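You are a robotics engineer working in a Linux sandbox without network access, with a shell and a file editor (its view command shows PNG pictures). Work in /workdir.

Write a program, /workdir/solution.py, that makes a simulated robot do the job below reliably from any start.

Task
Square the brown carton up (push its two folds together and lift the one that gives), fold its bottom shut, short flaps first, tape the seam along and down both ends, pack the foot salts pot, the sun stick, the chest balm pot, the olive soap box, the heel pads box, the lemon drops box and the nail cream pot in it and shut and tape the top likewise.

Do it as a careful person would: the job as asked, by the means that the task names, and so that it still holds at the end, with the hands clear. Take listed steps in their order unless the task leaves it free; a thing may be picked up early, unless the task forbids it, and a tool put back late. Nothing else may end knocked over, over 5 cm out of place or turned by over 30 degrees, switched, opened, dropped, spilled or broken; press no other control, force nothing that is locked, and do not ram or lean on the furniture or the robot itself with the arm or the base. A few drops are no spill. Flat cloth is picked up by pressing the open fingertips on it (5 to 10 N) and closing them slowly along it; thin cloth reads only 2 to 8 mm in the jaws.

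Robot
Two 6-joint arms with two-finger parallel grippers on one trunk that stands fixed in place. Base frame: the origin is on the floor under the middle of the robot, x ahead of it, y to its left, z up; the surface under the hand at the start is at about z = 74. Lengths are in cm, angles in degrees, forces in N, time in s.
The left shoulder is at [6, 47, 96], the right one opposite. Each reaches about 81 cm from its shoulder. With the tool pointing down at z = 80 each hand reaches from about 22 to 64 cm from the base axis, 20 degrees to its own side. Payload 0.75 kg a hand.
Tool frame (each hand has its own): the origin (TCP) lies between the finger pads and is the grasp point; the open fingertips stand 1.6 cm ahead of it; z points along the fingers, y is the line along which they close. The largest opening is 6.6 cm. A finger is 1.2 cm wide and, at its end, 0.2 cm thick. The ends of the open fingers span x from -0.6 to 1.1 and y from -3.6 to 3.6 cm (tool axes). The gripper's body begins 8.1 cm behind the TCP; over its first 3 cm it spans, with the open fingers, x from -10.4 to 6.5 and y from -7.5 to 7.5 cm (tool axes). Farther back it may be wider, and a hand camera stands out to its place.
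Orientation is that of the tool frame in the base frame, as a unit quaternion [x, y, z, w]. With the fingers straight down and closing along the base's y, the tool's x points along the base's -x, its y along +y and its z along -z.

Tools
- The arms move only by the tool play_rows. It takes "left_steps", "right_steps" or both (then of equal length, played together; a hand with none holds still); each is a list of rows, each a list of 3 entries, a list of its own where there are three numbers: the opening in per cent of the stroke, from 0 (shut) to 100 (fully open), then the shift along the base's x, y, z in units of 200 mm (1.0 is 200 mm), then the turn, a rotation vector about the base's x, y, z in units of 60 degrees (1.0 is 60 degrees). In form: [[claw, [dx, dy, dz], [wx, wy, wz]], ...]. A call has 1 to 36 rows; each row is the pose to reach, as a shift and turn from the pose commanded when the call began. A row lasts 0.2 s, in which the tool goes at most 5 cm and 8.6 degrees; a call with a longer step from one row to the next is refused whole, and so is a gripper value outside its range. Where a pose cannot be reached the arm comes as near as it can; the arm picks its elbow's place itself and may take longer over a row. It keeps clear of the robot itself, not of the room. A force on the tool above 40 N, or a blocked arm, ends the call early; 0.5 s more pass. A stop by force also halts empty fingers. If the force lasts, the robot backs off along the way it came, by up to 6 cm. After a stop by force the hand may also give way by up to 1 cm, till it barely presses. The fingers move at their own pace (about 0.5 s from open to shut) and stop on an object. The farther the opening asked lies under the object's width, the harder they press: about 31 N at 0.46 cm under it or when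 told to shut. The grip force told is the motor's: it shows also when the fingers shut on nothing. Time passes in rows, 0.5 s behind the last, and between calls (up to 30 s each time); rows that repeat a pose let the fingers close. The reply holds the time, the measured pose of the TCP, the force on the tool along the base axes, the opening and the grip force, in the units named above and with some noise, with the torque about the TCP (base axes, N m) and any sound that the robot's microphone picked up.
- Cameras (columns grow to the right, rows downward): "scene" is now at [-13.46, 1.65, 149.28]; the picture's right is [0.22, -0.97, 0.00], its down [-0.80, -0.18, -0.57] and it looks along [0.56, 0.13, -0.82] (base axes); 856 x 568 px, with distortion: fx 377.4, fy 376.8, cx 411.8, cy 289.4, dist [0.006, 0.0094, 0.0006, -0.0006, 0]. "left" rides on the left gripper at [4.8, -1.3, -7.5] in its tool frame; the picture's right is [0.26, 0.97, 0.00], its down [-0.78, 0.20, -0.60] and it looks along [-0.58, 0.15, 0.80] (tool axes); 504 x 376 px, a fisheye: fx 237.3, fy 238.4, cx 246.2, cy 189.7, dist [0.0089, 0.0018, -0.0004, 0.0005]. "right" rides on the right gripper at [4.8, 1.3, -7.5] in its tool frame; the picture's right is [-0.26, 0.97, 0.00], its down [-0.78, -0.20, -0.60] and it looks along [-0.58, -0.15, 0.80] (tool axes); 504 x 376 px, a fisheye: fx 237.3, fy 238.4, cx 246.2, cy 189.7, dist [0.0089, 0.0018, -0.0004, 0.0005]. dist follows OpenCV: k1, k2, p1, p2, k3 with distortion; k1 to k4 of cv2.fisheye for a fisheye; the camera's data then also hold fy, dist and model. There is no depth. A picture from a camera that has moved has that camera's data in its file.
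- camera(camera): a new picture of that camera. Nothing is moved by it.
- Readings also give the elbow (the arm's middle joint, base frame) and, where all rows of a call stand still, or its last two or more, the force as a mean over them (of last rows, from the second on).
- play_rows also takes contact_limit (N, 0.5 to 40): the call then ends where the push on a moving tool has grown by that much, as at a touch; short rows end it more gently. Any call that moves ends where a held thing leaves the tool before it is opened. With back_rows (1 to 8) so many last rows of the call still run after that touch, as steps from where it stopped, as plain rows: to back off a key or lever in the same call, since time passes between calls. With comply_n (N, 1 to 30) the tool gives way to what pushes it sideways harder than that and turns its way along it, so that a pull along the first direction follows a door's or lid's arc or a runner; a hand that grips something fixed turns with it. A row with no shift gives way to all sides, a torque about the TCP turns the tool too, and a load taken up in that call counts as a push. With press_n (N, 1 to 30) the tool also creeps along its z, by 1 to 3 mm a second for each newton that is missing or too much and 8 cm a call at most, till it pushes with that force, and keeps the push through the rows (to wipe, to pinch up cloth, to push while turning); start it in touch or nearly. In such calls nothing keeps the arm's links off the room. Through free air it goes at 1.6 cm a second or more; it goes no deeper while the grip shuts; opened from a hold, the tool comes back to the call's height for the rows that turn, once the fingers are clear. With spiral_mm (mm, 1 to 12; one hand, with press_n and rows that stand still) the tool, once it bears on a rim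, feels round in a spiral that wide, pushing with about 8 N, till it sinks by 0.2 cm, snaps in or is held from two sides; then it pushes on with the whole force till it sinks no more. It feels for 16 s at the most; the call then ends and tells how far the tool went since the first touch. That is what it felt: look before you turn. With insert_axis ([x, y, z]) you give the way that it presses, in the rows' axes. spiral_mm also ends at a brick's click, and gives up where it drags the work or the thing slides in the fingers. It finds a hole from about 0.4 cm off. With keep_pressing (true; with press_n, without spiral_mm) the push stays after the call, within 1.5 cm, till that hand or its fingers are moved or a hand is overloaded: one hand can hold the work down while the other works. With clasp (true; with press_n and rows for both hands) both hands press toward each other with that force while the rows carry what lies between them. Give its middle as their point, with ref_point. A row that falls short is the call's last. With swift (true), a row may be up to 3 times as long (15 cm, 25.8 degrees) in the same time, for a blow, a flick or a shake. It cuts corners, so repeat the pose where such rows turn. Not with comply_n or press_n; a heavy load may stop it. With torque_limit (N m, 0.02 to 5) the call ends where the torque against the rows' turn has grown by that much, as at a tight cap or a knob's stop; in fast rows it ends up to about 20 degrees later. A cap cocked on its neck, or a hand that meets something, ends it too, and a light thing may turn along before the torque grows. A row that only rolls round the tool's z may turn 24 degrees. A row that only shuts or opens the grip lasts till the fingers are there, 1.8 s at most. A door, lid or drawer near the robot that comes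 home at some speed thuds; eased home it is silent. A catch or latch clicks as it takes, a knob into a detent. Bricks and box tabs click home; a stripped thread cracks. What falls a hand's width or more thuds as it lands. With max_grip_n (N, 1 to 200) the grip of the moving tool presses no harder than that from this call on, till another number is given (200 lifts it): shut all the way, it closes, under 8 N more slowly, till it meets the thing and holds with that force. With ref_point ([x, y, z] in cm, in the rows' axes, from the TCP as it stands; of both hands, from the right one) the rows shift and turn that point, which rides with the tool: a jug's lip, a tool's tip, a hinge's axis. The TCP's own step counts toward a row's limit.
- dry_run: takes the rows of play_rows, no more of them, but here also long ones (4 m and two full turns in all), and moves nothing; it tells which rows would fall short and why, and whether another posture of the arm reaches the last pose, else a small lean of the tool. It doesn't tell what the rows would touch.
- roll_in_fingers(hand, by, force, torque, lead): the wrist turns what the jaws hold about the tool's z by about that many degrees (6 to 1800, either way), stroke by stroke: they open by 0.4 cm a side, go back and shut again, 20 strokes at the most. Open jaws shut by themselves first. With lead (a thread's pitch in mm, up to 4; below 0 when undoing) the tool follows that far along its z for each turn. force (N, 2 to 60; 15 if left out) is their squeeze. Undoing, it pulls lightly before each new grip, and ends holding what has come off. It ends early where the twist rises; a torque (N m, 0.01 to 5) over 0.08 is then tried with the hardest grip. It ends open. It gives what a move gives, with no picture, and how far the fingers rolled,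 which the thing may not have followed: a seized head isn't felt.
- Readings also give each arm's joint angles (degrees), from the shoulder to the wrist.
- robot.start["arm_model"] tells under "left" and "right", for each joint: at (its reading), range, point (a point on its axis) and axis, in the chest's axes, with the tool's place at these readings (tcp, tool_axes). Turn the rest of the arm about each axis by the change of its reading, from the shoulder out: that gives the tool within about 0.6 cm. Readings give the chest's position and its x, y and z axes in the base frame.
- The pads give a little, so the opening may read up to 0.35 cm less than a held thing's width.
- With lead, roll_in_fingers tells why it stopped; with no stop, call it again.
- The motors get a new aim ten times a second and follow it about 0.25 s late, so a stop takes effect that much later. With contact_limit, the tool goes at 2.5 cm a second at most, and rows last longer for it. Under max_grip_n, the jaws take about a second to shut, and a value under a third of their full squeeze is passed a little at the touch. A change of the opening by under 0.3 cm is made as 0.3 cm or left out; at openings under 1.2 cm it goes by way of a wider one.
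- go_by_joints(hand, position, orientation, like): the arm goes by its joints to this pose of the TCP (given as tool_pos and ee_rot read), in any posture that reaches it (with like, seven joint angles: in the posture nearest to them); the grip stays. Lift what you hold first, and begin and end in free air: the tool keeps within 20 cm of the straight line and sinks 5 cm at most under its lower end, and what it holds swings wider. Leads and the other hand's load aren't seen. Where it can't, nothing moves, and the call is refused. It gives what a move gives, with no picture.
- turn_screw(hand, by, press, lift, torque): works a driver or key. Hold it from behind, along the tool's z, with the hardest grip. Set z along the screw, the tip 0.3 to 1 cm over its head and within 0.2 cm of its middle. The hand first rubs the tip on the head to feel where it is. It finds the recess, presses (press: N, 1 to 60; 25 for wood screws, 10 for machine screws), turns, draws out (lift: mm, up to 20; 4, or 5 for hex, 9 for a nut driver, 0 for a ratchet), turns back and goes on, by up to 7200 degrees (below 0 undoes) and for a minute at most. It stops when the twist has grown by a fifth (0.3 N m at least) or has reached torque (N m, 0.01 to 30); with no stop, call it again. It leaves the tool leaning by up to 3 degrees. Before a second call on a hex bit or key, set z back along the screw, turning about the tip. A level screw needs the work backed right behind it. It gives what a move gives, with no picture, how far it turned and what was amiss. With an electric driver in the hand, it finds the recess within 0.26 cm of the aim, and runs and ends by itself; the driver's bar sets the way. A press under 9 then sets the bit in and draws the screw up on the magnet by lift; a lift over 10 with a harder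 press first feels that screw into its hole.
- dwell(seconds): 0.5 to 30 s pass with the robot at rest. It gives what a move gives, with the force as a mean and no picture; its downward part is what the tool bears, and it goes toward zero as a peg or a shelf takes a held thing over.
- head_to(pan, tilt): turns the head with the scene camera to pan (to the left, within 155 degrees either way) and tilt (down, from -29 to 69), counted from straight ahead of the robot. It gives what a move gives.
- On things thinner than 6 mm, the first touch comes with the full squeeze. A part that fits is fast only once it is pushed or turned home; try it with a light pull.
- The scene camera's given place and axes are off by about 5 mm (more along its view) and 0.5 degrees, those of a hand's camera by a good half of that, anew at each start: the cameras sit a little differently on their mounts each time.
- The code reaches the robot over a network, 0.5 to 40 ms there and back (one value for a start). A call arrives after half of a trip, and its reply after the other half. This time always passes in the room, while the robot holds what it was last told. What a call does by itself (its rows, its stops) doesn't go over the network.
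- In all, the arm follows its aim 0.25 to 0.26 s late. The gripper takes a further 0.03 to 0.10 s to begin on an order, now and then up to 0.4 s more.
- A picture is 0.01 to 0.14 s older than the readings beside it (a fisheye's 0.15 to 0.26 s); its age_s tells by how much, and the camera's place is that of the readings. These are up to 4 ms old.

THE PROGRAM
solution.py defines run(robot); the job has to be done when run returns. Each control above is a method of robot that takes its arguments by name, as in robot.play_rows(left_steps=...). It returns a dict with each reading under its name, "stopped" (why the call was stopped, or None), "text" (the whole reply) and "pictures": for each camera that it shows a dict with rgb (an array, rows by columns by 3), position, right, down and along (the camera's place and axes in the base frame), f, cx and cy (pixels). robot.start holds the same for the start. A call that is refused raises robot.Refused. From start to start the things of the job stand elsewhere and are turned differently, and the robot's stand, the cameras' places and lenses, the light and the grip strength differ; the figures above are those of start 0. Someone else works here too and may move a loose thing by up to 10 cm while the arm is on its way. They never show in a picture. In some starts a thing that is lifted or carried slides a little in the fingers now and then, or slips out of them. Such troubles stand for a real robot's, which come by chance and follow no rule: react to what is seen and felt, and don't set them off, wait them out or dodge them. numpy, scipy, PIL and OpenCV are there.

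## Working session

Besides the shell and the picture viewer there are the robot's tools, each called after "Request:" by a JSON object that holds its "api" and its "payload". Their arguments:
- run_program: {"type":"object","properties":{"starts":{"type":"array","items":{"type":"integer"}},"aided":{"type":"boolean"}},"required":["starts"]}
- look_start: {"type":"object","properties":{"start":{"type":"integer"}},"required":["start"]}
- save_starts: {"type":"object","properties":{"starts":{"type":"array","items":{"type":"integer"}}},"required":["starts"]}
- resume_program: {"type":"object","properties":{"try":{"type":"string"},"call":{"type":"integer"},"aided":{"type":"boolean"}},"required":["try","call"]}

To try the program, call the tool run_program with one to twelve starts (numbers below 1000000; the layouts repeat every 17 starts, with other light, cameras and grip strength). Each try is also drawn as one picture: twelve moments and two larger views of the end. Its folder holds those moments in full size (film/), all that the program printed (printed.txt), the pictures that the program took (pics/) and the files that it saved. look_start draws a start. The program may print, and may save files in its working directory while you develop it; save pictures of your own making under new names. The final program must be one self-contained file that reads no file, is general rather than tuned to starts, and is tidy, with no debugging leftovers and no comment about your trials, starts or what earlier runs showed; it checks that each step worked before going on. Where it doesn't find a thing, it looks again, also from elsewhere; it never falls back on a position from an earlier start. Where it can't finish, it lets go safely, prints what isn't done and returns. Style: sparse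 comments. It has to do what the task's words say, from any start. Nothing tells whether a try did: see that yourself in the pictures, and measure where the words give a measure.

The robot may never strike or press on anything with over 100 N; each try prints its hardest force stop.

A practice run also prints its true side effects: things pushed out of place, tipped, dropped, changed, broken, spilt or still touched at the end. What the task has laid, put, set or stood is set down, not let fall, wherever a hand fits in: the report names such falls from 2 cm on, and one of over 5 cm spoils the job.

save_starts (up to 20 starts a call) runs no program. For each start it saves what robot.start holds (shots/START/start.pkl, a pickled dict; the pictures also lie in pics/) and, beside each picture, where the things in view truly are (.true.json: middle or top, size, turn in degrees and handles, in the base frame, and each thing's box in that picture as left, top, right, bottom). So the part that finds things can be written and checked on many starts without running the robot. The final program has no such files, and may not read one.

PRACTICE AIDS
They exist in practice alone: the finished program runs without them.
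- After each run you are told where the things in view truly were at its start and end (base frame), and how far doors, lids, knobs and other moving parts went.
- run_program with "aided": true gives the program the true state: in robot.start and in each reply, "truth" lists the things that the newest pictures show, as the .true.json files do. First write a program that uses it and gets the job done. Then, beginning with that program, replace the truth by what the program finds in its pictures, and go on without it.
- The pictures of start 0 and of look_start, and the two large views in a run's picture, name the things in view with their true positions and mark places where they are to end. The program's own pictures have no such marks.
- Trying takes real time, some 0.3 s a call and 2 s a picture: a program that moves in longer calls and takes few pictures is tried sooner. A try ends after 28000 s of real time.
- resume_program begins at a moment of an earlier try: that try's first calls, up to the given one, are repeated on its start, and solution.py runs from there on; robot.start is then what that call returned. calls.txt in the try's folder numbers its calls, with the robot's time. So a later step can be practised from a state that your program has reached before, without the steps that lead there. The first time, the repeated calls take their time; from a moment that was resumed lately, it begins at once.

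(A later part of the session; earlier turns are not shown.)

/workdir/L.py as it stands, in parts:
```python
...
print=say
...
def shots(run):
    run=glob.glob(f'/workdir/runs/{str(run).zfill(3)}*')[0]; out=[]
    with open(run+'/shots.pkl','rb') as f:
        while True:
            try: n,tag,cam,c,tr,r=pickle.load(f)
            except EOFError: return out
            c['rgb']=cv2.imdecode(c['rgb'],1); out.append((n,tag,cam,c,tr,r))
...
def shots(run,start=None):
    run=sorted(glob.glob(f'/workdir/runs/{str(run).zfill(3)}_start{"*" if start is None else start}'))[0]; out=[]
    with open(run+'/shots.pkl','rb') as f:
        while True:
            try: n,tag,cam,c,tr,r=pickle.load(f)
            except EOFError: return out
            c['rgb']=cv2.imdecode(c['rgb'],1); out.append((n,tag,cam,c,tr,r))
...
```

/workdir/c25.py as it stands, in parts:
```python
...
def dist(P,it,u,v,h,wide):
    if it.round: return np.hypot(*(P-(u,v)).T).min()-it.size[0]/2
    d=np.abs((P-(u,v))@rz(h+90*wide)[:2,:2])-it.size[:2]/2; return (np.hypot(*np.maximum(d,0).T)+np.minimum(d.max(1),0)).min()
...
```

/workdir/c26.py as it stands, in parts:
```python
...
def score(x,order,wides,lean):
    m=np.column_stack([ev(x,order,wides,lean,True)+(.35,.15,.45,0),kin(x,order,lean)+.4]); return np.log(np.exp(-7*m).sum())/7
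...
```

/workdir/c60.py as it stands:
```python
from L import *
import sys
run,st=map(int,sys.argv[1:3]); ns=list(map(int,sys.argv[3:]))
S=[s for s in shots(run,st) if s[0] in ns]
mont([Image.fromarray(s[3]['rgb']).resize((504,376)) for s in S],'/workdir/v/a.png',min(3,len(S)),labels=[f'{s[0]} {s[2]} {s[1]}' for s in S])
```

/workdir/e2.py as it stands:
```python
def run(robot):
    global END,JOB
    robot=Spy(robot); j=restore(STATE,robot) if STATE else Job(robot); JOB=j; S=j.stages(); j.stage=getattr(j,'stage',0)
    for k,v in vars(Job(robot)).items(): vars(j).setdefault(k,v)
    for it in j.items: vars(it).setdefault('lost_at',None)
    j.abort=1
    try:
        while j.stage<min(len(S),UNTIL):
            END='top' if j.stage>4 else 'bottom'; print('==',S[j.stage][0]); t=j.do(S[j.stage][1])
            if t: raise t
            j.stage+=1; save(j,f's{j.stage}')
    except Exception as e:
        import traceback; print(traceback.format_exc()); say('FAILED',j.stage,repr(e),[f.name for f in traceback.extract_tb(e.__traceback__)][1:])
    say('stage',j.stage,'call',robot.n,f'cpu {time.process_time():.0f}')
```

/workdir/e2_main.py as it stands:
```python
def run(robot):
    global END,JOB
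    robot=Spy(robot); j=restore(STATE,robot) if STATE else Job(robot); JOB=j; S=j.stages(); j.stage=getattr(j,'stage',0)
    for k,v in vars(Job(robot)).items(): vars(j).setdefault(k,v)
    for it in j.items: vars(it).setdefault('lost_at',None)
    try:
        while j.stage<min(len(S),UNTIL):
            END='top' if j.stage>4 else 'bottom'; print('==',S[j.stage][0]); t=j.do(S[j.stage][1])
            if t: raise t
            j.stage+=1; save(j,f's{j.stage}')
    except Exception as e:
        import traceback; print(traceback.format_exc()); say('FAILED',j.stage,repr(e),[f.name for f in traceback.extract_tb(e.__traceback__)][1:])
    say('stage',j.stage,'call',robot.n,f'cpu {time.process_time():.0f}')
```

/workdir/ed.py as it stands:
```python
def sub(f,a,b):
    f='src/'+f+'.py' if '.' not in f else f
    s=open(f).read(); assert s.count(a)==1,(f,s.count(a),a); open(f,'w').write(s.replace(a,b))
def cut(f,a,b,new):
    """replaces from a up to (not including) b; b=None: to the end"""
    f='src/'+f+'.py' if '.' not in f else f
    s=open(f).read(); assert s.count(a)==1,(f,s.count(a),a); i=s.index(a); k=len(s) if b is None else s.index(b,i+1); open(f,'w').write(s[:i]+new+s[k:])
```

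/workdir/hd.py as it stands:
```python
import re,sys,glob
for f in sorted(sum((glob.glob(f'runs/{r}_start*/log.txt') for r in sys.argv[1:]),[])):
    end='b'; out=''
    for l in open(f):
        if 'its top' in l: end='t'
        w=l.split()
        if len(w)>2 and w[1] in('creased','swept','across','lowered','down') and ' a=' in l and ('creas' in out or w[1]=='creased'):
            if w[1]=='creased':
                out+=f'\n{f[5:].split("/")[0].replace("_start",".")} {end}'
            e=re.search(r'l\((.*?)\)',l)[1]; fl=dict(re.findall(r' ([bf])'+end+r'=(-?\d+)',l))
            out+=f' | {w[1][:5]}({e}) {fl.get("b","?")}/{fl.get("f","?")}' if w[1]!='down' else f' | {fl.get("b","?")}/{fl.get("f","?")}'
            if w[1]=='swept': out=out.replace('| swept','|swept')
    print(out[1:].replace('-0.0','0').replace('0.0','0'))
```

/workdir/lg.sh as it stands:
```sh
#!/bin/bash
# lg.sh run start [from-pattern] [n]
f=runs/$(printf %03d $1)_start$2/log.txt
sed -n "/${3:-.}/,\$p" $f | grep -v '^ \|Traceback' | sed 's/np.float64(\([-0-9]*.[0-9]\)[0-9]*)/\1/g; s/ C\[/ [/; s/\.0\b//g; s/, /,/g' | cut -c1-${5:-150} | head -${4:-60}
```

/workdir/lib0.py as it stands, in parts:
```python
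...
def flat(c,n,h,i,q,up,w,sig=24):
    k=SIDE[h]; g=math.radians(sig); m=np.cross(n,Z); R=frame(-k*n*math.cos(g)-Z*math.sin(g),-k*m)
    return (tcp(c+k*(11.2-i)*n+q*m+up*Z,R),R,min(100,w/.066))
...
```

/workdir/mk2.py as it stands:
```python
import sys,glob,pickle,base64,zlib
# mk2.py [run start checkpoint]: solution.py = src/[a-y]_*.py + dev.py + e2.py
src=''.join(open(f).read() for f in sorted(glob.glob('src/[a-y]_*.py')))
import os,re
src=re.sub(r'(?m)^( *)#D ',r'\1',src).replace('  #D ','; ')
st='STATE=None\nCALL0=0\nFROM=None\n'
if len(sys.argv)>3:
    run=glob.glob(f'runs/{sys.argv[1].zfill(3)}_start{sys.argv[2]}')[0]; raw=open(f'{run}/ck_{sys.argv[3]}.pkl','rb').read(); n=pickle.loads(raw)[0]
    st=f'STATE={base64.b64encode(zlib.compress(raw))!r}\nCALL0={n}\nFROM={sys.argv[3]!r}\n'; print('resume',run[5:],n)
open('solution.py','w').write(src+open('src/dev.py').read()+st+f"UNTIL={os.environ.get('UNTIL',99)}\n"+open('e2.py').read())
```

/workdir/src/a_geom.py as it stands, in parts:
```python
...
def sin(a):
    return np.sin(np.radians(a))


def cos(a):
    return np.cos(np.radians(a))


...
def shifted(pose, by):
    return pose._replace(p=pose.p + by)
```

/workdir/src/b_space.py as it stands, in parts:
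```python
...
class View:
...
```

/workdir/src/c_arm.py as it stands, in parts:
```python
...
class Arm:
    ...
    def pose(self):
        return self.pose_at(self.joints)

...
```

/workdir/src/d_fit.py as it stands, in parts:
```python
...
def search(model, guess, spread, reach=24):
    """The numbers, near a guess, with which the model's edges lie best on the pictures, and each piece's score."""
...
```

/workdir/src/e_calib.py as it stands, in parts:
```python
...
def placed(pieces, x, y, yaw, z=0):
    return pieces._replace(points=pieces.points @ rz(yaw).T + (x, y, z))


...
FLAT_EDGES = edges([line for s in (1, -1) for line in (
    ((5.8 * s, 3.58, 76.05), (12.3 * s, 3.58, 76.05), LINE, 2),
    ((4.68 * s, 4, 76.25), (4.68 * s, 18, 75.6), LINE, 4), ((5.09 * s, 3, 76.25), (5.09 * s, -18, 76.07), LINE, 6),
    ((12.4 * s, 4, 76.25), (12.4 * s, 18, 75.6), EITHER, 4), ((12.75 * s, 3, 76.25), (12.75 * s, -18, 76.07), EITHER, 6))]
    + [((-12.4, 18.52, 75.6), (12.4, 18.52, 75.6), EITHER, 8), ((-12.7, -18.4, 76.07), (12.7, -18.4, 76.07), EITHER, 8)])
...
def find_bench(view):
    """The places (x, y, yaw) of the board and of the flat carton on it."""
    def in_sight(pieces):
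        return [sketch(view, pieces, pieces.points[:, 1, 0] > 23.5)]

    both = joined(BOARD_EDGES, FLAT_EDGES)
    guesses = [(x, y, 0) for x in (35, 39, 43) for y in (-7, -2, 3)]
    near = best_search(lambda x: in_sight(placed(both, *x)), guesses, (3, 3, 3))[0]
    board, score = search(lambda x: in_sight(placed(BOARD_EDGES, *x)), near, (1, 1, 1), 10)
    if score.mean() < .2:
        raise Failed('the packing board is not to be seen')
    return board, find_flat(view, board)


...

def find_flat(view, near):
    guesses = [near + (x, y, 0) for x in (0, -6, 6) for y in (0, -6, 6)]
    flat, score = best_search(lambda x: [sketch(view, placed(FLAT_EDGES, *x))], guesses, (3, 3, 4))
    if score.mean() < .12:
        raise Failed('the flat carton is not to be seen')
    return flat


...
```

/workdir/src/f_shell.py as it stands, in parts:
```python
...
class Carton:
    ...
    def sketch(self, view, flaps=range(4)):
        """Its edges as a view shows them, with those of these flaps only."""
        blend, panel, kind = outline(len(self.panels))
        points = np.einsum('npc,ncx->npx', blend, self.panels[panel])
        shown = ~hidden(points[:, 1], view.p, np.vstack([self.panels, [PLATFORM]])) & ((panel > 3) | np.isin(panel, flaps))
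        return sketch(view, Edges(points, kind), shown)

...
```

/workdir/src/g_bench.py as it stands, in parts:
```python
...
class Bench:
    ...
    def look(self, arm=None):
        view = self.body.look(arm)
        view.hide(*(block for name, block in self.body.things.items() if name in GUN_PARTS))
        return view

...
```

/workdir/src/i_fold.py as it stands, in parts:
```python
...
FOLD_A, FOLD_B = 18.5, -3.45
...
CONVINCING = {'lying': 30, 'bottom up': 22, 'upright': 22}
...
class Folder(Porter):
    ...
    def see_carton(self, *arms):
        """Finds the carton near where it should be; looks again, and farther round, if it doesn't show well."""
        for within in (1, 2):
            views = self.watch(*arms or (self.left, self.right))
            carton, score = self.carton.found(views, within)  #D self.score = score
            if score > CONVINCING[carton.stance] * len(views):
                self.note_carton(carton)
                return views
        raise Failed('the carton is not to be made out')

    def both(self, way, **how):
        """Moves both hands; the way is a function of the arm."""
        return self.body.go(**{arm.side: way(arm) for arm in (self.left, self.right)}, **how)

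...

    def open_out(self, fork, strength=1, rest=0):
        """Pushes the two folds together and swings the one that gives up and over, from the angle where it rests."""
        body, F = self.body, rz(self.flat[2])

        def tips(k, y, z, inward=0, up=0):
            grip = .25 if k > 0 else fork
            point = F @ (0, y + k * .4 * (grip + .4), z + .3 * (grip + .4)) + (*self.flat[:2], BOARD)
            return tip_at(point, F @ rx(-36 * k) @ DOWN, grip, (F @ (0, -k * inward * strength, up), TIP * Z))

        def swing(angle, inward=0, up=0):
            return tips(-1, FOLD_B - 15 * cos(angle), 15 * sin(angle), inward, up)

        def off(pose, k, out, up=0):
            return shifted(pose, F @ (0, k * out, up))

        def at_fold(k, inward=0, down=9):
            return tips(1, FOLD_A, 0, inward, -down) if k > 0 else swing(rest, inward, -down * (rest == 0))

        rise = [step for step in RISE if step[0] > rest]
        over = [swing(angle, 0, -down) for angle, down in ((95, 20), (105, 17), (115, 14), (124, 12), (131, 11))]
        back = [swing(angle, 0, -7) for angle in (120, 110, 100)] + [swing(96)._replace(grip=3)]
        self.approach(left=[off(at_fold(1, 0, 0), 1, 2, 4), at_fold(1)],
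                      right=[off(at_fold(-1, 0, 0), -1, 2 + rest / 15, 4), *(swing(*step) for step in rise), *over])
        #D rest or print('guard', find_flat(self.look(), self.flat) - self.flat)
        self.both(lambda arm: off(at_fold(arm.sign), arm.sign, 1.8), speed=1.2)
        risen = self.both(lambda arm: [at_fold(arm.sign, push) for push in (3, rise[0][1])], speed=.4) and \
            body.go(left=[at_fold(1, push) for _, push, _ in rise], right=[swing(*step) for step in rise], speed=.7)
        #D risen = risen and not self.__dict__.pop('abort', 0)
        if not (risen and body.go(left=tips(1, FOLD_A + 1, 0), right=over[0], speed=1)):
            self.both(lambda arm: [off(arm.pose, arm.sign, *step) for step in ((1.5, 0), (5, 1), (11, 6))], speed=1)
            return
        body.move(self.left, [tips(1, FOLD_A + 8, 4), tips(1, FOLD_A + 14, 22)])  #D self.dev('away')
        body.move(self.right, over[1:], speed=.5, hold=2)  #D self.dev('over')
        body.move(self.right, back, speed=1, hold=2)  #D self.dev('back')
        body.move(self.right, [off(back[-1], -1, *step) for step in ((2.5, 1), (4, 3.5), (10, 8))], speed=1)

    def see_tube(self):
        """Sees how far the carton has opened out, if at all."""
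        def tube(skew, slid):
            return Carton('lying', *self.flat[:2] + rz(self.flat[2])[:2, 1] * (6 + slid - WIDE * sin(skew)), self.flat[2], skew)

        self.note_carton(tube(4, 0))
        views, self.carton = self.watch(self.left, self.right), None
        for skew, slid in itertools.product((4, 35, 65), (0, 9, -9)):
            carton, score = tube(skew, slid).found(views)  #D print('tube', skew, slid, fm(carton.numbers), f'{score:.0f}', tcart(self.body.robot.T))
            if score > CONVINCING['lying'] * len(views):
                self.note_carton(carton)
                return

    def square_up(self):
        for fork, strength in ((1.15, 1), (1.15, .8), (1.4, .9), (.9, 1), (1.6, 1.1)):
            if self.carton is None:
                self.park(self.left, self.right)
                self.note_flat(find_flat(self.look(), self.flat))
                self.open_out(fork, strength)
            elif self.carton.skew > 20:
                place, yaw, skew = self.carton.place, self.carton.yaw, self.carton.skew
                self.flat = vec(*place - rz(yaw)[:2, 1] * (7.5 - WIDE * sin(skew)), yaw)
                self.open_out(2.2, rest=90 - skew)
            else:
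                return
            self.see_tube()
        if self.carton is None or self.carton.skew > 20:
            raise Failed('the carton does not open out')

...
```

```bash
cd /workdir && cat > p.py <<'EOF'
from ed import *
f='i_fold'
sub(f,"""            return tips(1, FOLD_A, 0, inward, -down) if k > 0 else swing(rest, inward, -down * (rest == 0))
""","""            if k > 0:
                return tips(1, FOLD_A, 0, inward, -down)
            return swing(rest, inward)._replace(grip=fork + 1.5) if rest else swing(0, inward, -down)
""")
sub(f,"""        #D rest or print('guard', find_flat(self.look(), self.flat) - self.flat)
        self.both(lambda arm: off(at_fold(arm.sign), arm.sign, 1.8), speed=1.2)
        risen = self.both(""","""        if not rest and math.dist(find_flat(self.look(), self.flat)[:2], self.flat[:2]) > 1:
            return
        risen = self.both(lambda arm: off(at_fold(arm.sign), arm.sign, 1.8), speed=1.2) and \\
            self.both(""")
sub(f,"self.open_out(2.2, rest=90 - skew)","self.open_out(fork, 1, 90 - skew)")
sub(f,"def open_out(self, fork, strength=1, rest=0):","def open_out(self, fork, strength, rest=0):")
sub(f,"if score > CONVINCING['lying'] * len(views):","if score > CONVINCING['lying'] * len(views) and carton.skew < 76:")
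sub(f,"if score > CONVINCING[carton.stance] * len(views):","if score > CONVINCING[carton.stance] * len(views) and carton.skew < 76:")
sub('e_calib',"if score.mean() < .12:","if score.mean() < .38:")
EOF
python p.py; cat > c61.py <<'EOF'
from L import *
import glob,sys
import types
_b=best_search
for d in sorted(glob.glob('runs/10[3-9]_start*')+glob.glob('runs/09*_start*')):
    run,st=int(d[5:8]),int(d.split('start')[1])
    try: S=shots(run,st)
    except Exception: continue
    s=S[0]
    if s[0]>12 or s[2]!='scene': continue
    v=View(s[3],None)
    try: board,flat=find_bench(v)
    except Failed as e: print(run,st,e); continue
    f,a=search(lambda x: [sketch(v, placed(FLAT_EDGES, *x))], flat,(3,3,4))
    print(f'{run}.{st} {a.mean():.2f}',end='; ')
EOF
python c61.py
```

```text
96.0 0.55; 96.1 0.53; 96.3 0.50; 96.4 0.55; 96.5 0.46; 96.6 0.53; 97.0 0.55; 104.10 0.46; 104.11 0.56; 104.5 0.46; 104.7 0.56; 104.8 0.56; 104.9 0.54; 107.10 0.46; 107.12 0.52; 107.13 0.55; 107.14 0.55; 107.15 0.44; 107.7 0.56; 109.0 0.54; 109.13 0.56; 109.16 0.56; 109.7 0.54; 109.8 0.56; 109.9 0.53; 
```

```bash
cd /workdir && cat > p.py <<'EOF'
from ed import *
f='e_calib'
sub(f,"if score.mean() < .38:","if score.mean() < least:")
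sub(f,"def find_flat(view, near):","def find_flat(view, near, least=.39):")
sub(f,"return board, find_flat(view, board)","return board, find_flat(view, board, .2)")
EOF
python p.py; UNTIL=5 python mk2.py 109 16 s2
```

```text
resume 109_start16 217
```

Request:
{"api": "resume_program", "payload": {"try": "109_start16", "call": 217, "aided": true}}

```text
start 16: the program ran to its end; ended at 444 s after 83 calls; force stops 0; side effects: none; picture: runs/111_start16/film.png
truly, at the start (base frame, cm): foot salts pot middle [64.9, 20.9, 76.2], turned 83.0 degrees; brown carton inside top [38.0, 1.0, 82.7], turned -90.0 degrees; sun stick middle [65.3, -14.8, 75.7], turned -92.0 degrees; chest balm pot middle [59.3, -4.7, 77.0], turned -84.0 degrees; olive soap box middle [44.5, 25.8, 78.6], turned -173.0 degrees; heel pads box middle [53.6, -30.3, 78.4], turned 52.0 degrees; lemon drops box middle [30.8, -34.2, 77.9], turned 11.0 degrees; nail cream pot middle [35.2, 22.0, 77.4], turned 6.0 degrees; brown carton back wall middle [42.5, -14.0, 76.0], turned to 178.0 degrees (shut 90.0, open 0.0); brown carton back bottom flap middle [33.6, -14.0, 76.0], turned to 0.0 degrees (shut 90.0, open 0.0); brown carton back top flap middle [51.4, -14.0, 76.0], turned to 0.0 degrees (shut 90.0, open 0.0); packing board middle [42.5, -6.5, 74.4], turned -90.0 degrees; brown carton front bottom flap middle [33.6, 1.0, 75.1], turned to 0.0 degrees (shut 90.0, open 0.0); brown carton left bottom flap middle [34.0, 4.5, 75.7], turned to 0.0 degrees (shut 90.0, open 0.0); brown carton left wall middle [42.5, 4.5, 75.7], turned to 2.0 degrees (shut 90.0, open 0.0); brown carton front top flap middle [51.4, 1.0, 75.1], turned to 0.0 degrees (shut 90.0, open 0.0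)
truly, at the end (base frame, cm): brown carton middle [33.6, -47.1, 79.7], turned -75.0 degrees; foot salts pot middle [53.7, 35.5, 78.6], turned -97.0 degrees; brown carton inside top [27.7, -46.1, 86.2], turned -75.0 degrees; chest balm pot middle [45.6, -58.1, 76.1], turned -114.0 degrees; olive soap box middle [45.6, 35.6, 78.6], turned 0.0 degrees; heel pads box middle [35.7, -57.9, 77.5], turned 0.0 degrees; lemon drops box middle [27.6, -57.8, 77.0], turned 0.0 degrees; nail cream pot middle [37.3, 35.6, 77.4], turned 157.0 degrees; brown carton back wall middle [30.5, -43.6, 94.3], turned to 95.4 degrees (shut 90.0, open 0.0); brown carton back top flap middle [38.9, -40.9, 95.4], turned to 0.0 degrees (shut 90.0, open 0.0); brown carton back bottom flap middle [22.1, -46.3, 93.2], turned to 0.0 degrees (shut 90.0, open 0.0); brown carton right wall middle [34.8, -55.4, 91.1], turned to 84.6 degrees (shut 90.0, open 0.0); brown carton right top flap middle [42.8, -52.9, 92.1], turned to 0.0 degrees (shut 90.0, open 0.0); brown carton right bottom flap middle [26.7, -58.0, 90.0], turned to 0.0 degrees (shut 90.0, open 0.0); brown carton left wall middle [29.4, -35.3, 83.0], turned to 84.6 degrees (shut 90.0, open 0.0); brown carton left top flap middle [37.4, -32.7, 84.0], turned to -0.0 degrees (shut 90.0, open 0.0)
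truly, parts that move: brown carton back wall turns from 90 (shut) to 0 (open) degrees: 178 at the start, 45 to 178 on the way, 95.4 at the end; brown carton back bottom flap turns from 90 (shut) to 0 (open) degrees: 0 at the start, 0 to 0 on the way, 0 at the end; brown carton back top flap turns from 90 (shut) to 0 (open) degrees: 0 at the start, 0 to 0 on the way, 0 at the end; brown carton front bottom flap turns from 90 (shut) to 0 (open) degrees: 0 at the start, 0 to 1.9 on the way, 1.9 at the end; brown carton left bottom flap turns from 90 (shut) to 0 (open) degrees: 0 at the start, 0 to 0 on the way, 0 at the end; brown carton left wall turns from 90 (shut) to 0 (open) degrees: 2 at the start, 2 to 95 on the way, 84.6 at the end; brown carton front top flap turns from 90 (shut) to 0 (open) degrees: 0 at the start, 0 to 1.1 on the way, 1.1 at the end; brown carton left top flap turns from 90 (shut) to 0 (open) degrees: 0 at the start, 0 to 0 on the way, -0 at the end
Once more: the flat carton is not to be seen.
Once more: the flat carton is not to be seen.
Once more: the flat carton is not to be seen.
FAILED 2 Failed('the flat carton is not to be seen') ['do', 'square_up', 'find_flat']
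stage 2 call 300 cpu 9
```

```bash
cd /workdir && ./lg.sh 111 16 . 70 150; python hd.py 111
```

```text
== squaring the carton up
tube 4 0 (42.3,4.2,-3.2,-4.6,0,0,0,0) 53 a=30 fb=0 lb=0 [42.1,3.9,75.1] y-93 t0
tube 4 9 (44,3.8,-3.7,-2.2,0,0,0,0) 55 a=30 fb=0 lb=0 [42.1,3.9,75.1] y-93 t0
tube 4 -9 (43.5,-9.3,-2,4,0,0,0,0) 59 a=30 fb=0 lb=0 [42.1,3.9,75.1] y-93 t0
tube 35 0 (41.9,-2.7,-3.4,58.9,0,0,0,0) 115 a=30 fb=0 lb=0 [42.1,3.9,75.1] y-93 t0
248 away l(-0.1,0,-0.5)o0.2 r(-0.5,0.3,0.2)o0.9 a=95 bb=0 rb=-0 [42.1,3.5,75.1] y-94 t0
250 over l(-0.1,0.1,-0.3)o0.2 r(-0.5,-0.1,-0.4)o1.1 a=135 bb=0 fb=0 rb=-0 [41.9,2.2,75.1] y-94 t0
252 back l(-0,0.1,-0.2)o0.2 r(-0.1,-0.1,0.1)o3 a=114 bb=0 rb=-0 [42,-2.7,75.4] y-94 t2
tube 4 0 (50,4,5.9,4.2,0,0,0,0) 51 a=86 bb=0 fb=2 rb=-0 [47.5,-32.5,88.2] y-15 t51
tube 4 9 (50.5,10.6,-0.1,17,0,0,0,0) 49 a=86 bb=0 fb=2 rb=-0 [47.5,-32.5,88.2] y-15 t51
tube 4 -9 (43.6,-2.9,-0.9,4,0,0,0,0) 44 a=86 bb=0 fb=2 rb=-0 [47.5,-32.5,88.2] y-15 t51
tube 35 0 (50.6,-2.8,-2.6,35.9,0,0,0,0) 47 a=86 bb=0 fb=2 rb=-0 [47.5,-32.5,88.2] y-15 t51
tube 35 9 (50.9,6.5,-0.6,21.6,0,0,0,0) 52 a=86 bb=0 fb=2 rb=-0 [47.5,-32.5,88.2] y-15 t51
tube 35 -9 (42.6,-2.1,-2.2,36.9,0,0,0,0) 41 a=86 bb=0 fb=2 rb=-0 [47.5,-32.5,88.2] y-15 t51
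tube 65 0 (46.7,-3.8,-0.3,89.3,0,0,0,0) 88 a=86 bb=0 fb=2 rb=-0 [47.5,-32.5,88.2] y-15 t51
tube 65 9 (46.7,-2,-0.6,89.2,0,0,0,0) 84 a=86 bb=0 fb=2 rb=-0 [47.5,-32.5,88.2] y-15 t51
tube 65 -9 (46.6,-10.6,-0.3,89,0,0,0,0) 89 a=86 bb=0 fb=2 rb=-0 [47.5,-32.5,88.2] y-15 t51
Once more: the flat carton is not to be seen.
Once more: the flat carton is not to be seen.
Once more: the flat carton is not to be seen.
<run_path>.Failed: the flat carton is not to be seen
```

```bash
cd /workdir && for d in 109_start16 109_start0 107_start14 107_start15 107_start13; do echo $d; grep -h -A3 ' away l' runs/$d/log.txt | cut -c1-150 | head -4; done; python c60.py 111 16 248 250 252 255 258 2>&1 | tail -1
```

```text
109_start16
230 away l(-0.3,0.3,-0.5)o0.2 r(-0.3,-0.1,-0.6)o1.4 a=96 bb=0 rb=-0 C[42.3, 0.8, 75.1] y-92.0 t0
232 over l(-0.3,0.3,-0.4)o0.2 r(-0.1,-0.6,-1.1)o1.2 a=135 fb=0 rb=-0 C[42.0, -0.3, 75.1] y-91.0 t0
234 back l(-0.3,0.3,-0.2)o0.2 r(-0.2,-0.0,-0.3)o3.0 a=97 bb=0 fb=0 rb=-0 C[41.6, -0.6, 75.1] y-90.0 t0
242 seen (41.7,-1.8,-0.4,8.9,0.0,0.0,0.0,0.0) 137 | a=81 bb=0 lb=0 rb=-0 C[41.6, -0.6, 75.1] y-90.0 t0
109_start0
253 away l(0.2,0.1,-0.3)o0.2 r(-0.3,0.0,-0.5)o1.4 a=96 bb=0 rb=-0 C[41.8, 3.4, 75.1] y-92.0 t0
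255 over l(0.3,0.1,-0.1)o0.2 r(0.2,-0.7,-1.1)o1.2 a=135 fb=0 rb=-0 C[42.0, 2.0, 75.1] y-91.0 t0
257 back l(0.3,0.2,-0.0)o0.2 r(0.0,-0.1,-0.4)o3.0 a=98 bb=0 fb=0 rb=-0 C[41.4, 1.4, 75.1] y-90.0 t0
265 seen (42.1,0.5,0.3,8.9,0.0,0.0,0.0,0.0) 131 | a=82 bb=0 lb=0 rb=-0 C[41.4, 1.4, 75.1] y-90.0 t0
107_start14
207 away l(-0.1,-0.0,-0.3)o0.2 r(0.0,-0.3,-0.5)o1.3 a=97 bb=0 rb=-0 C[42.6, 0.5, 75.1] y-93.0 t0
209 over l(-0.0,-0.0,-0.0)o0.2 r(0.4,-1.0,-1.0)o1.1 a=135 fb=0 rb=-0 C[41.5, -0.7, 75.1] y-91.0 t0
211 back l(0.0,-0.0,0.0)o0.2 r(-0.2,0.0,-0.0)o3.0 a=98 bb=0 fb=0 rb=-0 C[41.6, -0.7, 75.1] y-90.0 t0
219 seen (41.9,-1.5,0.1,8.0,0.0,0.0,0.0,0.0) 138 | a=82 bb=0 lb=0 rb=-0 C[41.6, -0.7, 75.1] y-90.0 t0
107_start15
191 away l(0.0,0.3,-0.2)o0.2 r(-0.5,-0.2,-0.5)o1.4 a=96 bb=0 rb=-0 C[41.0, 8.5, 75.1] y-90.0 t0
193 over l(0.0,0.3,0.0)o0.2 r(0.1,-0.9,-0.7)o1.3 a=133 fb=0 rb=-0 C[41.2, 7.5, 75.1] y-91.0 t0
195 back l(0.1,0.3,0.1)o0.2 r(-0.1,-0.1,-0.3)o3.0 a=90 bb=0 rb=0 C[44.3, 10.3, 75.4] y-105.0 t2
203 seen (45.1,7.9,-20.5,13.4,0.0,0.0,0.0,0.0) 146 | a=76 bb=0 fb=1 lb=0 rb=0 C[45.9, 9.3, 75.1] y-111.0 t0
107_start13
529 away l(-0.2,0.2,-0.1)o0.2 r(-0.2,-0.2,-0.5)o1.4 a=97 bb=0 rb=-0 C[36.8, 4.5, 75.1] y-93.0 t0
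531 over l(-0.2,0.3,-0.0)o0.2 r(0.4,-1.0,-1.1)o1.2 a=135 rb=-0 C[36.6, 3.2, 75.1] y-91.0 t0
533 back l(-0.2,0.3,0.0)o0.2 r(0.1,-0.3,-0.3)o3.0 a=97 bb=0 fb=0 rb=-0 C[36.6, 3.2, 75.1] y-90.0 t0
541 seen (37.0,2.8,0.5,8.6,0.0,0.0,0.0,0.0) 121 | a=82 bb=0 fb=0 lb=0 rb=-0 C[36.6, 3.2, 75.1] y-90.0 t0
```

View /workdir/v/a.png

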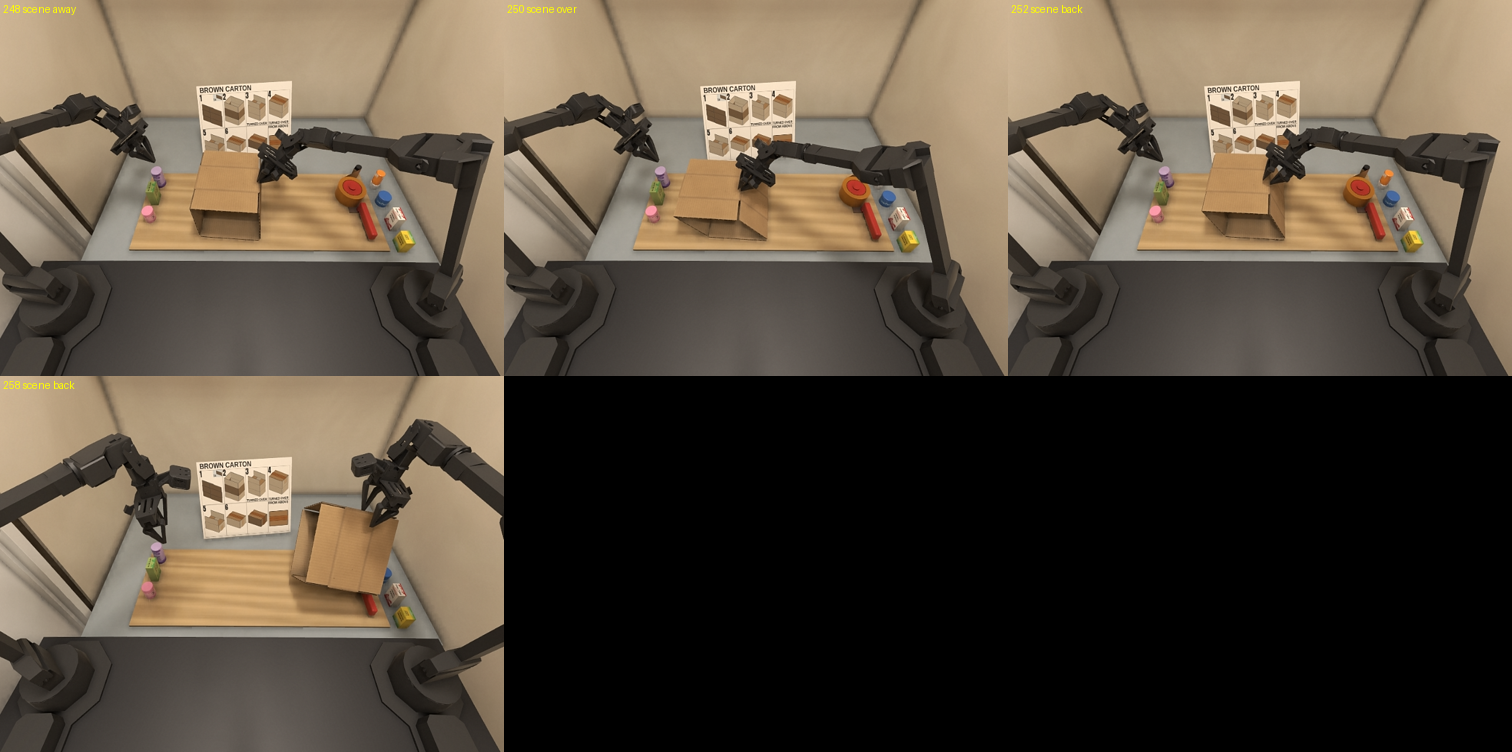

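```bash
cd /workdir && sed -n '28,60p' runs/111_start16/calls.txt | cut -c1-110; cat c60.py
```

```text
28 39.2 s play_rows
29 39.5 s camera
30 43.9 s play_rows
31 44.6 s play_rows
32 46.7 s play_rows
33 47.4 s play_rows
34 47.7 s camera
35 50.5 s play_rows
36 51.1 s play_rows
37 51.5 s camera
38 53.8 s play_rows
39 54.5 s play_rows
40 54.8 s camera
41 60.4 s play_rows
42 61.1 s play_rows
43 61.4 s camera
44 63.9 s play_rows
45 64.6 s play_rows
46 64.9 s camera
47 69.5 s play_rows
48 70.2 s play_rows
49 70.5 s camera
50 74.2 s play_rows
51 75.0 s play_rows
52 75.2 s camera
53 79.6 s play_rows
54 80.3 s play_rows
55 83.2 s play_rows
56 83.9 s play_rows
57 84.7 s play_rows
58 85.4 s play_rows
59 85.7 s camera
60 90.4 s play_rows
from L import *
import sys
run,st=map(int,sys.argv[1:3]); ns=list(map(int,sys.argv[3:]))
S=[s for s in shots(run,st) if s[0] in ns]
mont([Image.fromarray(s[3]['rgb']).resize((504,376)) for s in S],'/workdir/v/a.png',min(3,len(S)),labels=[f'{s[0]} {s[2]} {s[1]}' for s in S])
```

```bash
cd /workdir && cat > p.py <<'EOF'
from ed import *
f='i_fold'
sub(f,"""            if k > 0:
                return tips(1, FOLD_A, 0, inward, -down)
            return swing(rest, inward)._replace(grip=fork + 1.5) if rest else swing(0, inward, -down)
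""","""            return tips(1, FOLD_A, 0, inward, -down) if k > 0 else swing(rest, inward, 0 if rest else -down)
""")
sub(f,"""            return tips(-1, FOLD_B - 15 * cos(angle), 15 * sin(angle), inward, up)
""","""            pose = tips(-1, FOLD_B - 15 * cos(angle), 15 * sin(angle), inward, up)
            return shifted(pose, 2.2 * pose.R[:, 2]) if rest else pose
""")
sub(f,"self.open_out(fork, 1, 90 - skew)","self.open_out(2.6, 1, 90 - skew)")
sub(f,"[swing(96)._replace(grip=3)]","[swing(96)._replace(grip=fork + 1.85)]")
sub(f,"off(at_fold(-1, 0, 0), -1, 2 + rest / 15, 4)","off(at_fold(-1, 0, 0), -1, 5 if rest else 2, 4)")
EOF
python p.py; UNTIL=5 python mk2.py 109 16 s2
```

```text
resume 109_start16 217
```

Request:
{"api": "resume_program", "payload": {"try": "109_start16", "call": 217, "aided": true}}

```text
start 16: the program ran to its end; ended at 667 s after 215 calls; force stops 0; side effects: none; picture: runs/112_start16/film.png
truly, at the start (base frame, cm): foot salts pot middle [64.9, 20.9, 76.2], turned 83.0 degrees; brown carton inside top [38.0, 1.0, 82.7], turned -90.0 degrees; sun stick middle [65.3, -14.8, 75.7], turned -92.0 degrees; chest balm pot middle [59.3, -4.7, 77.0], turned -84.0 degrees; olive soap box middle [44.5, 25.8, 78.6], turned -173.0 degrees; heel pads box middle [53.6, -30.3, 78.4], turned 52.0 degrees; lemon drops box middle [30.8, -34.2, 77.9], turned 11.0 degrees; nail cream pot middle [35.2, 22.0, 77.4], turned 6.0 degrees; brown carton back wall middle [42.5, -14.0, 76.0], turned to 178.0 degrees (shut 90.0, open 0.0); brown carton back bottom flap middle [33.6, -14.0, 76.0], turned to 0.0 degrees (shut 90.0, open 0.0); brown carton back top flap middle [51.4, -14.0, 76.0], turned to 0.0 degrees (shut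 90.0, open 0.0); packing board middle [42.5, -6.5, 74.4], turned -90.0 degrees; brown carton front bottom flap middle [33.6, 1.0, 75.1], turned to 0.0 degrees (shut 90.0, open 0.0); brown carton left bottom flap middle [34.0, 4.5, 75.7], turned to 0.0 degrees (shut 90.0, open 0.0); brown carton left wall middle [42.5, 4.5, 75.7], turned to 2.0 degrees (shut 90.0, open 0.0); brown carton front top flap middle [51.4, 1.0, 75.1], turned to 0.0 degrees (shut 90.0, open 0.0)
truly, at the end (base frame, cm): brown carton middle [29.8, -18.1, 87.5], turned -48.0 degrees; brown carton inside top [35.5, -13.0, 92.0], turned -48.0 degrees; sun stick middle [53.5, -57.8, 77.9], turned 157.0 degrees; chest balm pot middle [45.6, -58.1, 76.1], turned -114.0 degrees; olive soap box middle [45.6, 35.6, 78.6], turned 0.0 degrees; heel pads box middle [35.7, -57.9, 77.5], turned 0.0 degrees; lemon drops box middle [27.6, -57.8, 77.0], turned 0.0 degrees; nail cream pot middle [37.3, 35.6, 77.4], turned 157.0 degrees; brown carton left bottom flap middle [30.7, -7.6, 92.2], turned to 90.0 degrees (shut 90.0, open 0.0); brown carton right bottom flap middle [40.5, -18.5, 92.2], turned to 90.0 degrees (shut 90.0, open 0.0); brown carton left wall middle [28.2, -4.7, 87.5], turned to 89.3 degrees (shut 90.0, open 0.0); brown carton right wall middle [43.0, -21.4, 87.5], turned to 89.3 degrees (shut 90.0, open 0.0); brown carton back bottom flap middle [38.5, -10.5, 92.6], turned to 90.3 degrees (shut 90.0, open 0.0); brown carton front bottom flap middle [32.7, -15.6, 92.6], turned to 90.2 degrees (shut 90.0, open 0.0); brown carton back wall middle [41.4, -8.0, 87.5], turned to 90.7 degrees (shut 90.0, open 0.0); brown carton left top flap middle [28.2, -4.7, 79.1], turned to -0.0 degrees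 (shut 90.0, open 0.0)
truly, parts that move: brown carton back wall turns from 90 (shut) to 0 (open) degrees: 178 at the start, 45 to 178 on the way, 90.7 at the end; brown carton back bottom flap turns from 90 (shut) to 0 (open) degrees: 0 at the start, -8.1 to 90.4 on the way, 90.3 at the end; brown carton back top flap turns from 90 (shut) to 0 (open) degrees: 0 at the start, 0 to 0 on the way, 0 at the end; brown carton front bottom flap turns from 90 (shut) to 0 (open) degrees: 0 at the start, -1.8 to 90.3 on the way, 90.2 at the end; brown carton left bottom flap turns from 90 (shut) to 0 (open) degrees: 0 at the start, 0 to 111.6 on the way, 90 at the end; brown carton left wall turns from 90 (shut) to 0 (open) degrees: 2 at the start, 2 to 98.9 on the way, 89.3 at the end; brown carton front top flap turns from 90 (shut) to 0 (open) degrees: 0 at the start, -1.7 to 2.5 on the way, 0.2 at the end; brown carton left top flap turns from 90 (shut) to 0 (open) degrees: 0 at the start, 0 to 0 on the way, -0 at the end
stage 5 call 432 cpu 13
```

```bash
cd /workdir && ./lg.sh 112 16 away 12 150; python hd.py 112
```

```text
248 away l(-0.2,-0,-0.6)o0.2 r(0,-0,0.2)o2.9 a=100 bb=0 rb=-0 [42.2,4.5,75.1] y-94 t0
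250 over l(-0.2,-0,-0.4)o0.2 r(0.5,-0.8,-0.2)o2.6 a=135 fb=0 rb=-0 [42.6,4,75.1] y-94 t0
252 back l(-0.1,-0,-0.3)o0.2 r(-0,-0.2,-0)o4.5 a=103 bb=0 rb=0 [41.5,2.8,75.1] y-94 t0
tube 4 0 (41.6,1.9,-3.8,5.6,0,0,0,0) 131 a=84 bb=0 fb=0 lb=0 [41.5,2.8,75.1] y-94 t0
== standing it up
266 pinch l(0.2,-0.3,0.7)o0.3 r(0.2,-0.1,-0.4)o6.5 a=83 bb=-8 fb=0 lb=0 rb=0 [41.6,2.8,75.1] y-94 t0
268 carried l(0.5,0.5,-0.3)o0.2 r(0.2,-0.1,-0.4)o6.5 a=83 bb=-1 fb=0 lb=0 rb=0 [29.3,-16.3,87.7] y-45 t88
276 seen (35.5,-11.8,44.9,8.9,0.3,2.2,-1.5,-0.9) 132 | a=81 bb=0 fb=0 lb=0 rb=0 [29.2,-16.3,87.5] y-45 t90
== folding and taping its bottom
285 pinch l(0,-0.1,-0.8)o6.6 r(-0,0.3,0)o0.2 a=87 bb=0 fb=0 lb=20 rb=0 [29.5,-15.7,87.7] y-42 t90
287 begun l(0,-0.1,-0.8)o6.6 r(-0.2,0.4,0.1)o0.2 a=86 bb=0 fb=0 lb=26 rb=0 [29.9,-16.2,87.5] y-42 t90
289 twist l(0,-0.1,-0.8)o6.6 r(0,0.1,0.2)o0.2 a=87 bb=0 fb=-0 lb=52 rb=0 [30.2,-16.5,87.6] y-42 t90
112.16 b | creas(-0.4,-0.1,-0.3) 87/60 |swept(0.1,-0.1,-0.1) 48/58 | acros(0.1,-0.3,1.7) 59/58 | lower(0.1,0,-0.2) 89/89 | 90/90
```

```bash
cd /workdir && cp e2_main.py e2.py && grep -c abort e2.py; python - <<'EOF'
from ed import *
sub('i_fold',"        #D risen = risen and not self.__dict__.pop('abort', 0)\n","")
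EOF
cat src/h_goods.py
```

```text
0


# ---------------------------------------------------------------- moving the goods

Move = namedtuple('Move', 'worth arm hold put rise swing', defaults=(0,))
GENTLE, FIRM = {'max_grip_n': 12}, {'max_grip_n': 200}

# In the order of packing: the place across and along the carton, the hand's heading there, and the turn of its grip.
PLACES = {'chest balm pot': (-4, .7, 145, 0), 'nail cream pot': (4.6, -.5, -21, 0), 'lemon drops box': (-3.6, -6.4, 223, 90),
          'heel pads box': (-3.9, 7.3, 131, 0), 'foot salts pot': (3.4, -7.2, -48, 0), 'olive soap box': (2.8, 5.7, 75, 0),
          'sun stick': (.1, -3, -90, 0)}
LEANING, OVER_THE_FLAPS = ry(-30) @ DOWN, 18


def packing_holds(item):
    end, spin = np.sign(item.axes[2, 2]), PLACES[item.name][3]
    turns = [ry(90 - 90 * end) @ rz(spin + more) @ LEANING for more in range(0, 360, 15 if item.round else 180)]
    return [tip_at(end * (item.size[2] / 2 - 1.4) * Z + R[:, 2], R, min(STROKE, item.width(R) + 3)) for R in turns]


def held_at(item, hold, swing=0):
    """The tool's pose for a hold. Fingers that are swung a little aslant turn the item as they shut."""
    return hold._replace(p=item.centre + item.axes @ hold.p, R=rz(swing) @ item.axes @ hold.R)


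def pick_way(pick):
    z = pick.R[:, 2]
    return [shifted(pick, -8 * z), pick, shifted(pick, 5 * unit(2 * Z - z))]


class Porter(Bench):
    def leeway(self, arm, way, blocks, least=.2):
        """The room that the arm has along a way, in cm; its joints' room counts too."""
        for q in sorted(arm.postures(way[1], 3), key=room, reverse=True):
            if gap(padded(arm.balls(q, way[1].grip)), blocks) < least:
                break
            (before, a), (after, b) = arm.follow(q, way[:1]), arm.follow(q, way[2:])
            if min(a, b) > 3:
                return min(a / 6, b / 6, gap(padded(np.vstack([arm.balls(p, way[1].grip) for p in before + after])), blocks))
        return -1

    def picks(self, item, arm, swing):
        """The best way to take an item at each pitch and depth, with its worth."""
        blocks, found = self.body.obstacles(item.name), []
        for pitch, worth, holds in item.holds():
            options = []
            for hold in holds:
                pick = held_at(item, hold, swing)
                if pick.R[2, 2] < -.05 and abs(pick.R[2, 1]) < .6:
                    leeway = self.leeway(arm, pick_way(pick), blocks)
                    if leeway > .2:
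                        options.append((worth + min(leeway, 1.5) + min(hold.grip - item.width(hold.R), 2.5) / 2 - 2 * abs(pick.R[2, 1])
                                        - np.abs(arm.posture(pick, arm.q) - arm.q).max() / 600, pitch, hold))
            found += sorted(options, key=lambda option: -option[0])[:1]
        return sorted(found, key=lambda option: -option[0])

    def put_at(self, item, hold, R, place, loose=1.8):
        """The tool's pose that sets an item down there, with the tool turned so."""
        axes = R @ hold.R.T
        centre = vec(*place, self.floor(vec(*place, 0)) + np.abs(axes[2]) @ item.size / 2)
        return Pose(centre + axes @ hold.p, R, min(STROKE, item.width(hold.R) + loose))

    def is_stored(self, item):
        x, y, _ = item.centre
        aside = abs(y - self.board[1]) > 39 or (y - self.board[1] > 33 and abs(x - self.board[0]) > 9.5)
        return item.tilt < 1 and aside and math.hypot(x - 6, abs(y) - 47) < 52

    def free_places(self, item, arm, xs, ys):
        others = [block for name, block in self.body.things.items() if name != item.name]
        places = [rz(self.board[2])[:2, :2] @ (x, y * arm.sign) + self.board[:2] for y in ys for x in xs]
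        return [place for place in places if 25 < place[0] < 54 and gap(vec((*place, 77, 5)), others) > 0]

    def packing_hold(self, item):
        """The best way for the right hand to take a standing item so that it can go into the carton, if there is one."""
        blocks, best, most = self.body.obstacles(item.name), None, .5
        for hold in packing_holds(item) if item.tilt < 1 else ():
            leeway = self.leeway(self.right, pick_way(held_at(item, hold)), blocks, most)
            if most < min(leeway, 2):
                best, most = hold, min(leeway, 2)
        return best

    def plan_move(self, item, stands, swing):
        """Stands the item on either end at one of an arm's stands, handy for packing if it can; else puts it by to take it anew."""
        moves, blocks = [], self.body.obstacles(item.name)
        for arm in (self.left, self.right):
            if item.centre[1] * arm.sign < -14:
                continue
            spare = self.free_places(item, arm, (6, 9, 3, 12, 0, -8, -11), (26, 29, 32, 23, 36, 40, 52))
            ends = [(0, 0, stands(arm)), (180, .3, stands(arm)), (90, 5, spare), (-90, 5, spare)]
            ends += [(0, 2.5, spare), (180, 2.8, spare)] * (item.tilt > 1)
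            for (worth, pitch, hold), (quarter, cost, places) in itertools.product(self.picks(item, arm, swing), ends):
                lean, worth = wrap(pitch - quarter), worth - cost - .5 * (arm is self.right)
                for place, heading in itertools.product(places, (0, 180, 90, -90, 45, -45, 135, -135)):
                    if abs(lean) > 75 or any(move.worth >= worth for move in moves):
                        break
                    put = self.put_at(item, hold, rz(heading) @ ry(lean) @ DOWN, place)
                    if self.leeway(arm, [shifted(put, 7 * Z), put], blocks, .5) > .5:
                        handy = quarter % 180 or place[1] > 20 or self.packing_hold(item.held(put, hold))
                        moves.append(Move(worth - 1.5 * (not handy), arm, hold, put, 7, swing))
        return max(moves, key=lambda move: move.worth, default=None)

    def carrying(self, arm):
        return len(arm.holds) > 0 and arm.opening > arm.span - .7

    def take(self, item, move):
        body, arm, hold = self.body, move.arm, move.hold
        planned = held_at(item, hold, move.swing)
        body.travel(arm, pick_way(planned)[0], pick_way(planned)[1:])
        body.settle(arm)
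        if not item.track(self.look(arm)):
            raise Failed(f'the {item.name} is not where it was')
        above, pick, lifted = pick_way(held_at(item, hold, move.swing))
        if not body.move(arm, [between(above, pick, .4), pick], speed=1, options=GENTLE):
            raise Failed(f'the hand met something at the {item.name}')
        if math.dist(arm.pose.p, pick.p) < 1.5:
            body.settle(arm, within=.3)
        body.grip(arm, 0)
        if abs(arm.opening - item.width(hold.R)) > .8:
            raise Failed(f'the hand missed the {item.name}')
        del body.things[item.name]
        arm.span, arm.holds = arm.opening, carried(item.balls(), Pose(-hold.p @ hold.R, hold.R.T))
        body.move(arm, lifted._replace(grip=0), speed=2)

    def bring(self, item, move):
        """Carries the item to above its place; returns the hand's view there and the hold that it shows."""
        body, arm = self.body, move.arm
        for again in (True, True, False):
            try:
                if self.carrying(arm):
                    body.travel(arm, shifted(move.put, move.rise * Z)._replace(grip=0), [move.put])
                break
            except Failed:
                if not again:
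                    raise
        if not self.carrying(arm):
            raise Failed(f'the {item.name} slipped')
        view = self.look(arm)
        hold = item.hold_seen(view, arm.pose, move.hold)  #D holdlog(self, item, arm, move.hold, hold)
        return view, hold

    def set_down(self, item, move, hold, put):
        """Lowers the item to its place and opens the fingers; they stay just above it."""
        body, arm = self.body, move.arm
        lowered = body.move(arm, shifted(put, 1.6 * Z)._replace(grip=0), speed=1) and math.dist(arm.pose.p, arm.aim.p) < 1.5
        if not (lowered and self.carrying(arm)):
            body.move(arm, shifted(put, move.rise * Z)._replace(grip=0), speed=2)
            raise Failed(f'the {item.name} met something on its way down')
        body.settle(arm, within=.3)
        body.move(arm, shifted(put, -.15 * Z)._replace(grip=0), speed=.5, hold=1)
        body.grip(arm, put.grip)
        arm.empty()
        vars(item).update(vars(item.held(put, hold)))
        self.note(item)
        body.move(arm, [shifted(put, 2 * Z), shifted(put, 7 * Z)], speed=2)

    @contextlib.contextmanager
    def holding(self, item, move):
        """Takes an item for a move. After a mishap the hand puts it back if it can and lets go, and the goods are looked over."""
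        self.park(self.body.other(move.arm))
        try:
            self.take(item, move)
            yield
        except Failed:
            with contextlib.suppress(Failed):
                if self.carrying(move.arm):
                    _, pick, lifted = pick_way(held_at(item, move.hold, move.swing)._replace(grip=0))
                    self.body.travel(move.arm, lifted, [pick])
                    self.body.move(move.arm, shifted(pick, .3 * Z), speed=1)
            item.lose(move.arm.tip if len(move.arm.holds) else item.centre)
            self.let_go(move.arm)
            self.take_stock()
            raise

    def shift(self, item, stands):
        move = next(filter(None, (self.plan_move(item, stands, swing) for swing in (0, 10, -10, 18, -18))), None)
        if move is None:
            item.lose(item.centre)
            raise Failed(f'no hand can take the {item.name}')
        with self.holding(item, move):
            hold, planned = self.bring(item, move)[1], item.held(move.put, move.hold)
            R = planned.axes @ hold.R
            if self.leeway(move.arm, [move.arm.aim, self.put_at(item, hold, R, planned.centre[:2])], self.body.obstacles(), 0) <= 0:
                R = move.put.R
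            self.set_down(item, move, hold, self.put_at(item, hold, R, planned.centre[:2]))

    def let_go(self, arm):
        """Backs off after a mishap. What is still held is lowered till it stands."""
        body = self.body
        if self.carrying(arm):
            drop = min(gap(carried(arm.holds, arm.pose), body.furniture[:2]), 30)
            body.move(arm, shifted(arm.pose, -drop * Z), speed=.5, options={'contact_limit': 8})
        body.move(arm, arm.aim._replace(grip=STROKE, push=None))
        arm.empty()
        for back in pick_way(arm.aim)[::-2]:
            if arm.follow(arm.q, [back])[1] > 0 and body.move(arm, back, speed=2):
                break

    def persevere(self, item, done, step, tries=6):
        """Takes steps with an item till it is done; says whether it is."""
        for _ in range(tries):
            try:
                if not item.known:
                    self.find(item)
                if not done(item):
                    step(item)
                if done(item):
                    return True
            except Failed as trouble:
                print(f'Once more: {trouble}.')
        return False

    def store(self, item):
        self.shift(item, lambda arm: self.free_places(item, arm, range(13, -17, -2), (42, 51.5)) +
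                   self.free_places(item, arm, (13, 11, -11, -13), (34.5,)))

    def clear_bench(self):
        """Stands all the goods out of the carton's way."""
        for look in (True, True, False):
            if look:
                self.take_stock()
            farthest_first = sorted(self.items, key=lambda item: -item.centre[0] if item.views else 0)
            left = [item for item in farthest_first if not self.persevere(item, self.is_stored, self.store, 4)]
        if left:
            raise Failed(f'the {left[0].name} could not be cleared out of the way')
```

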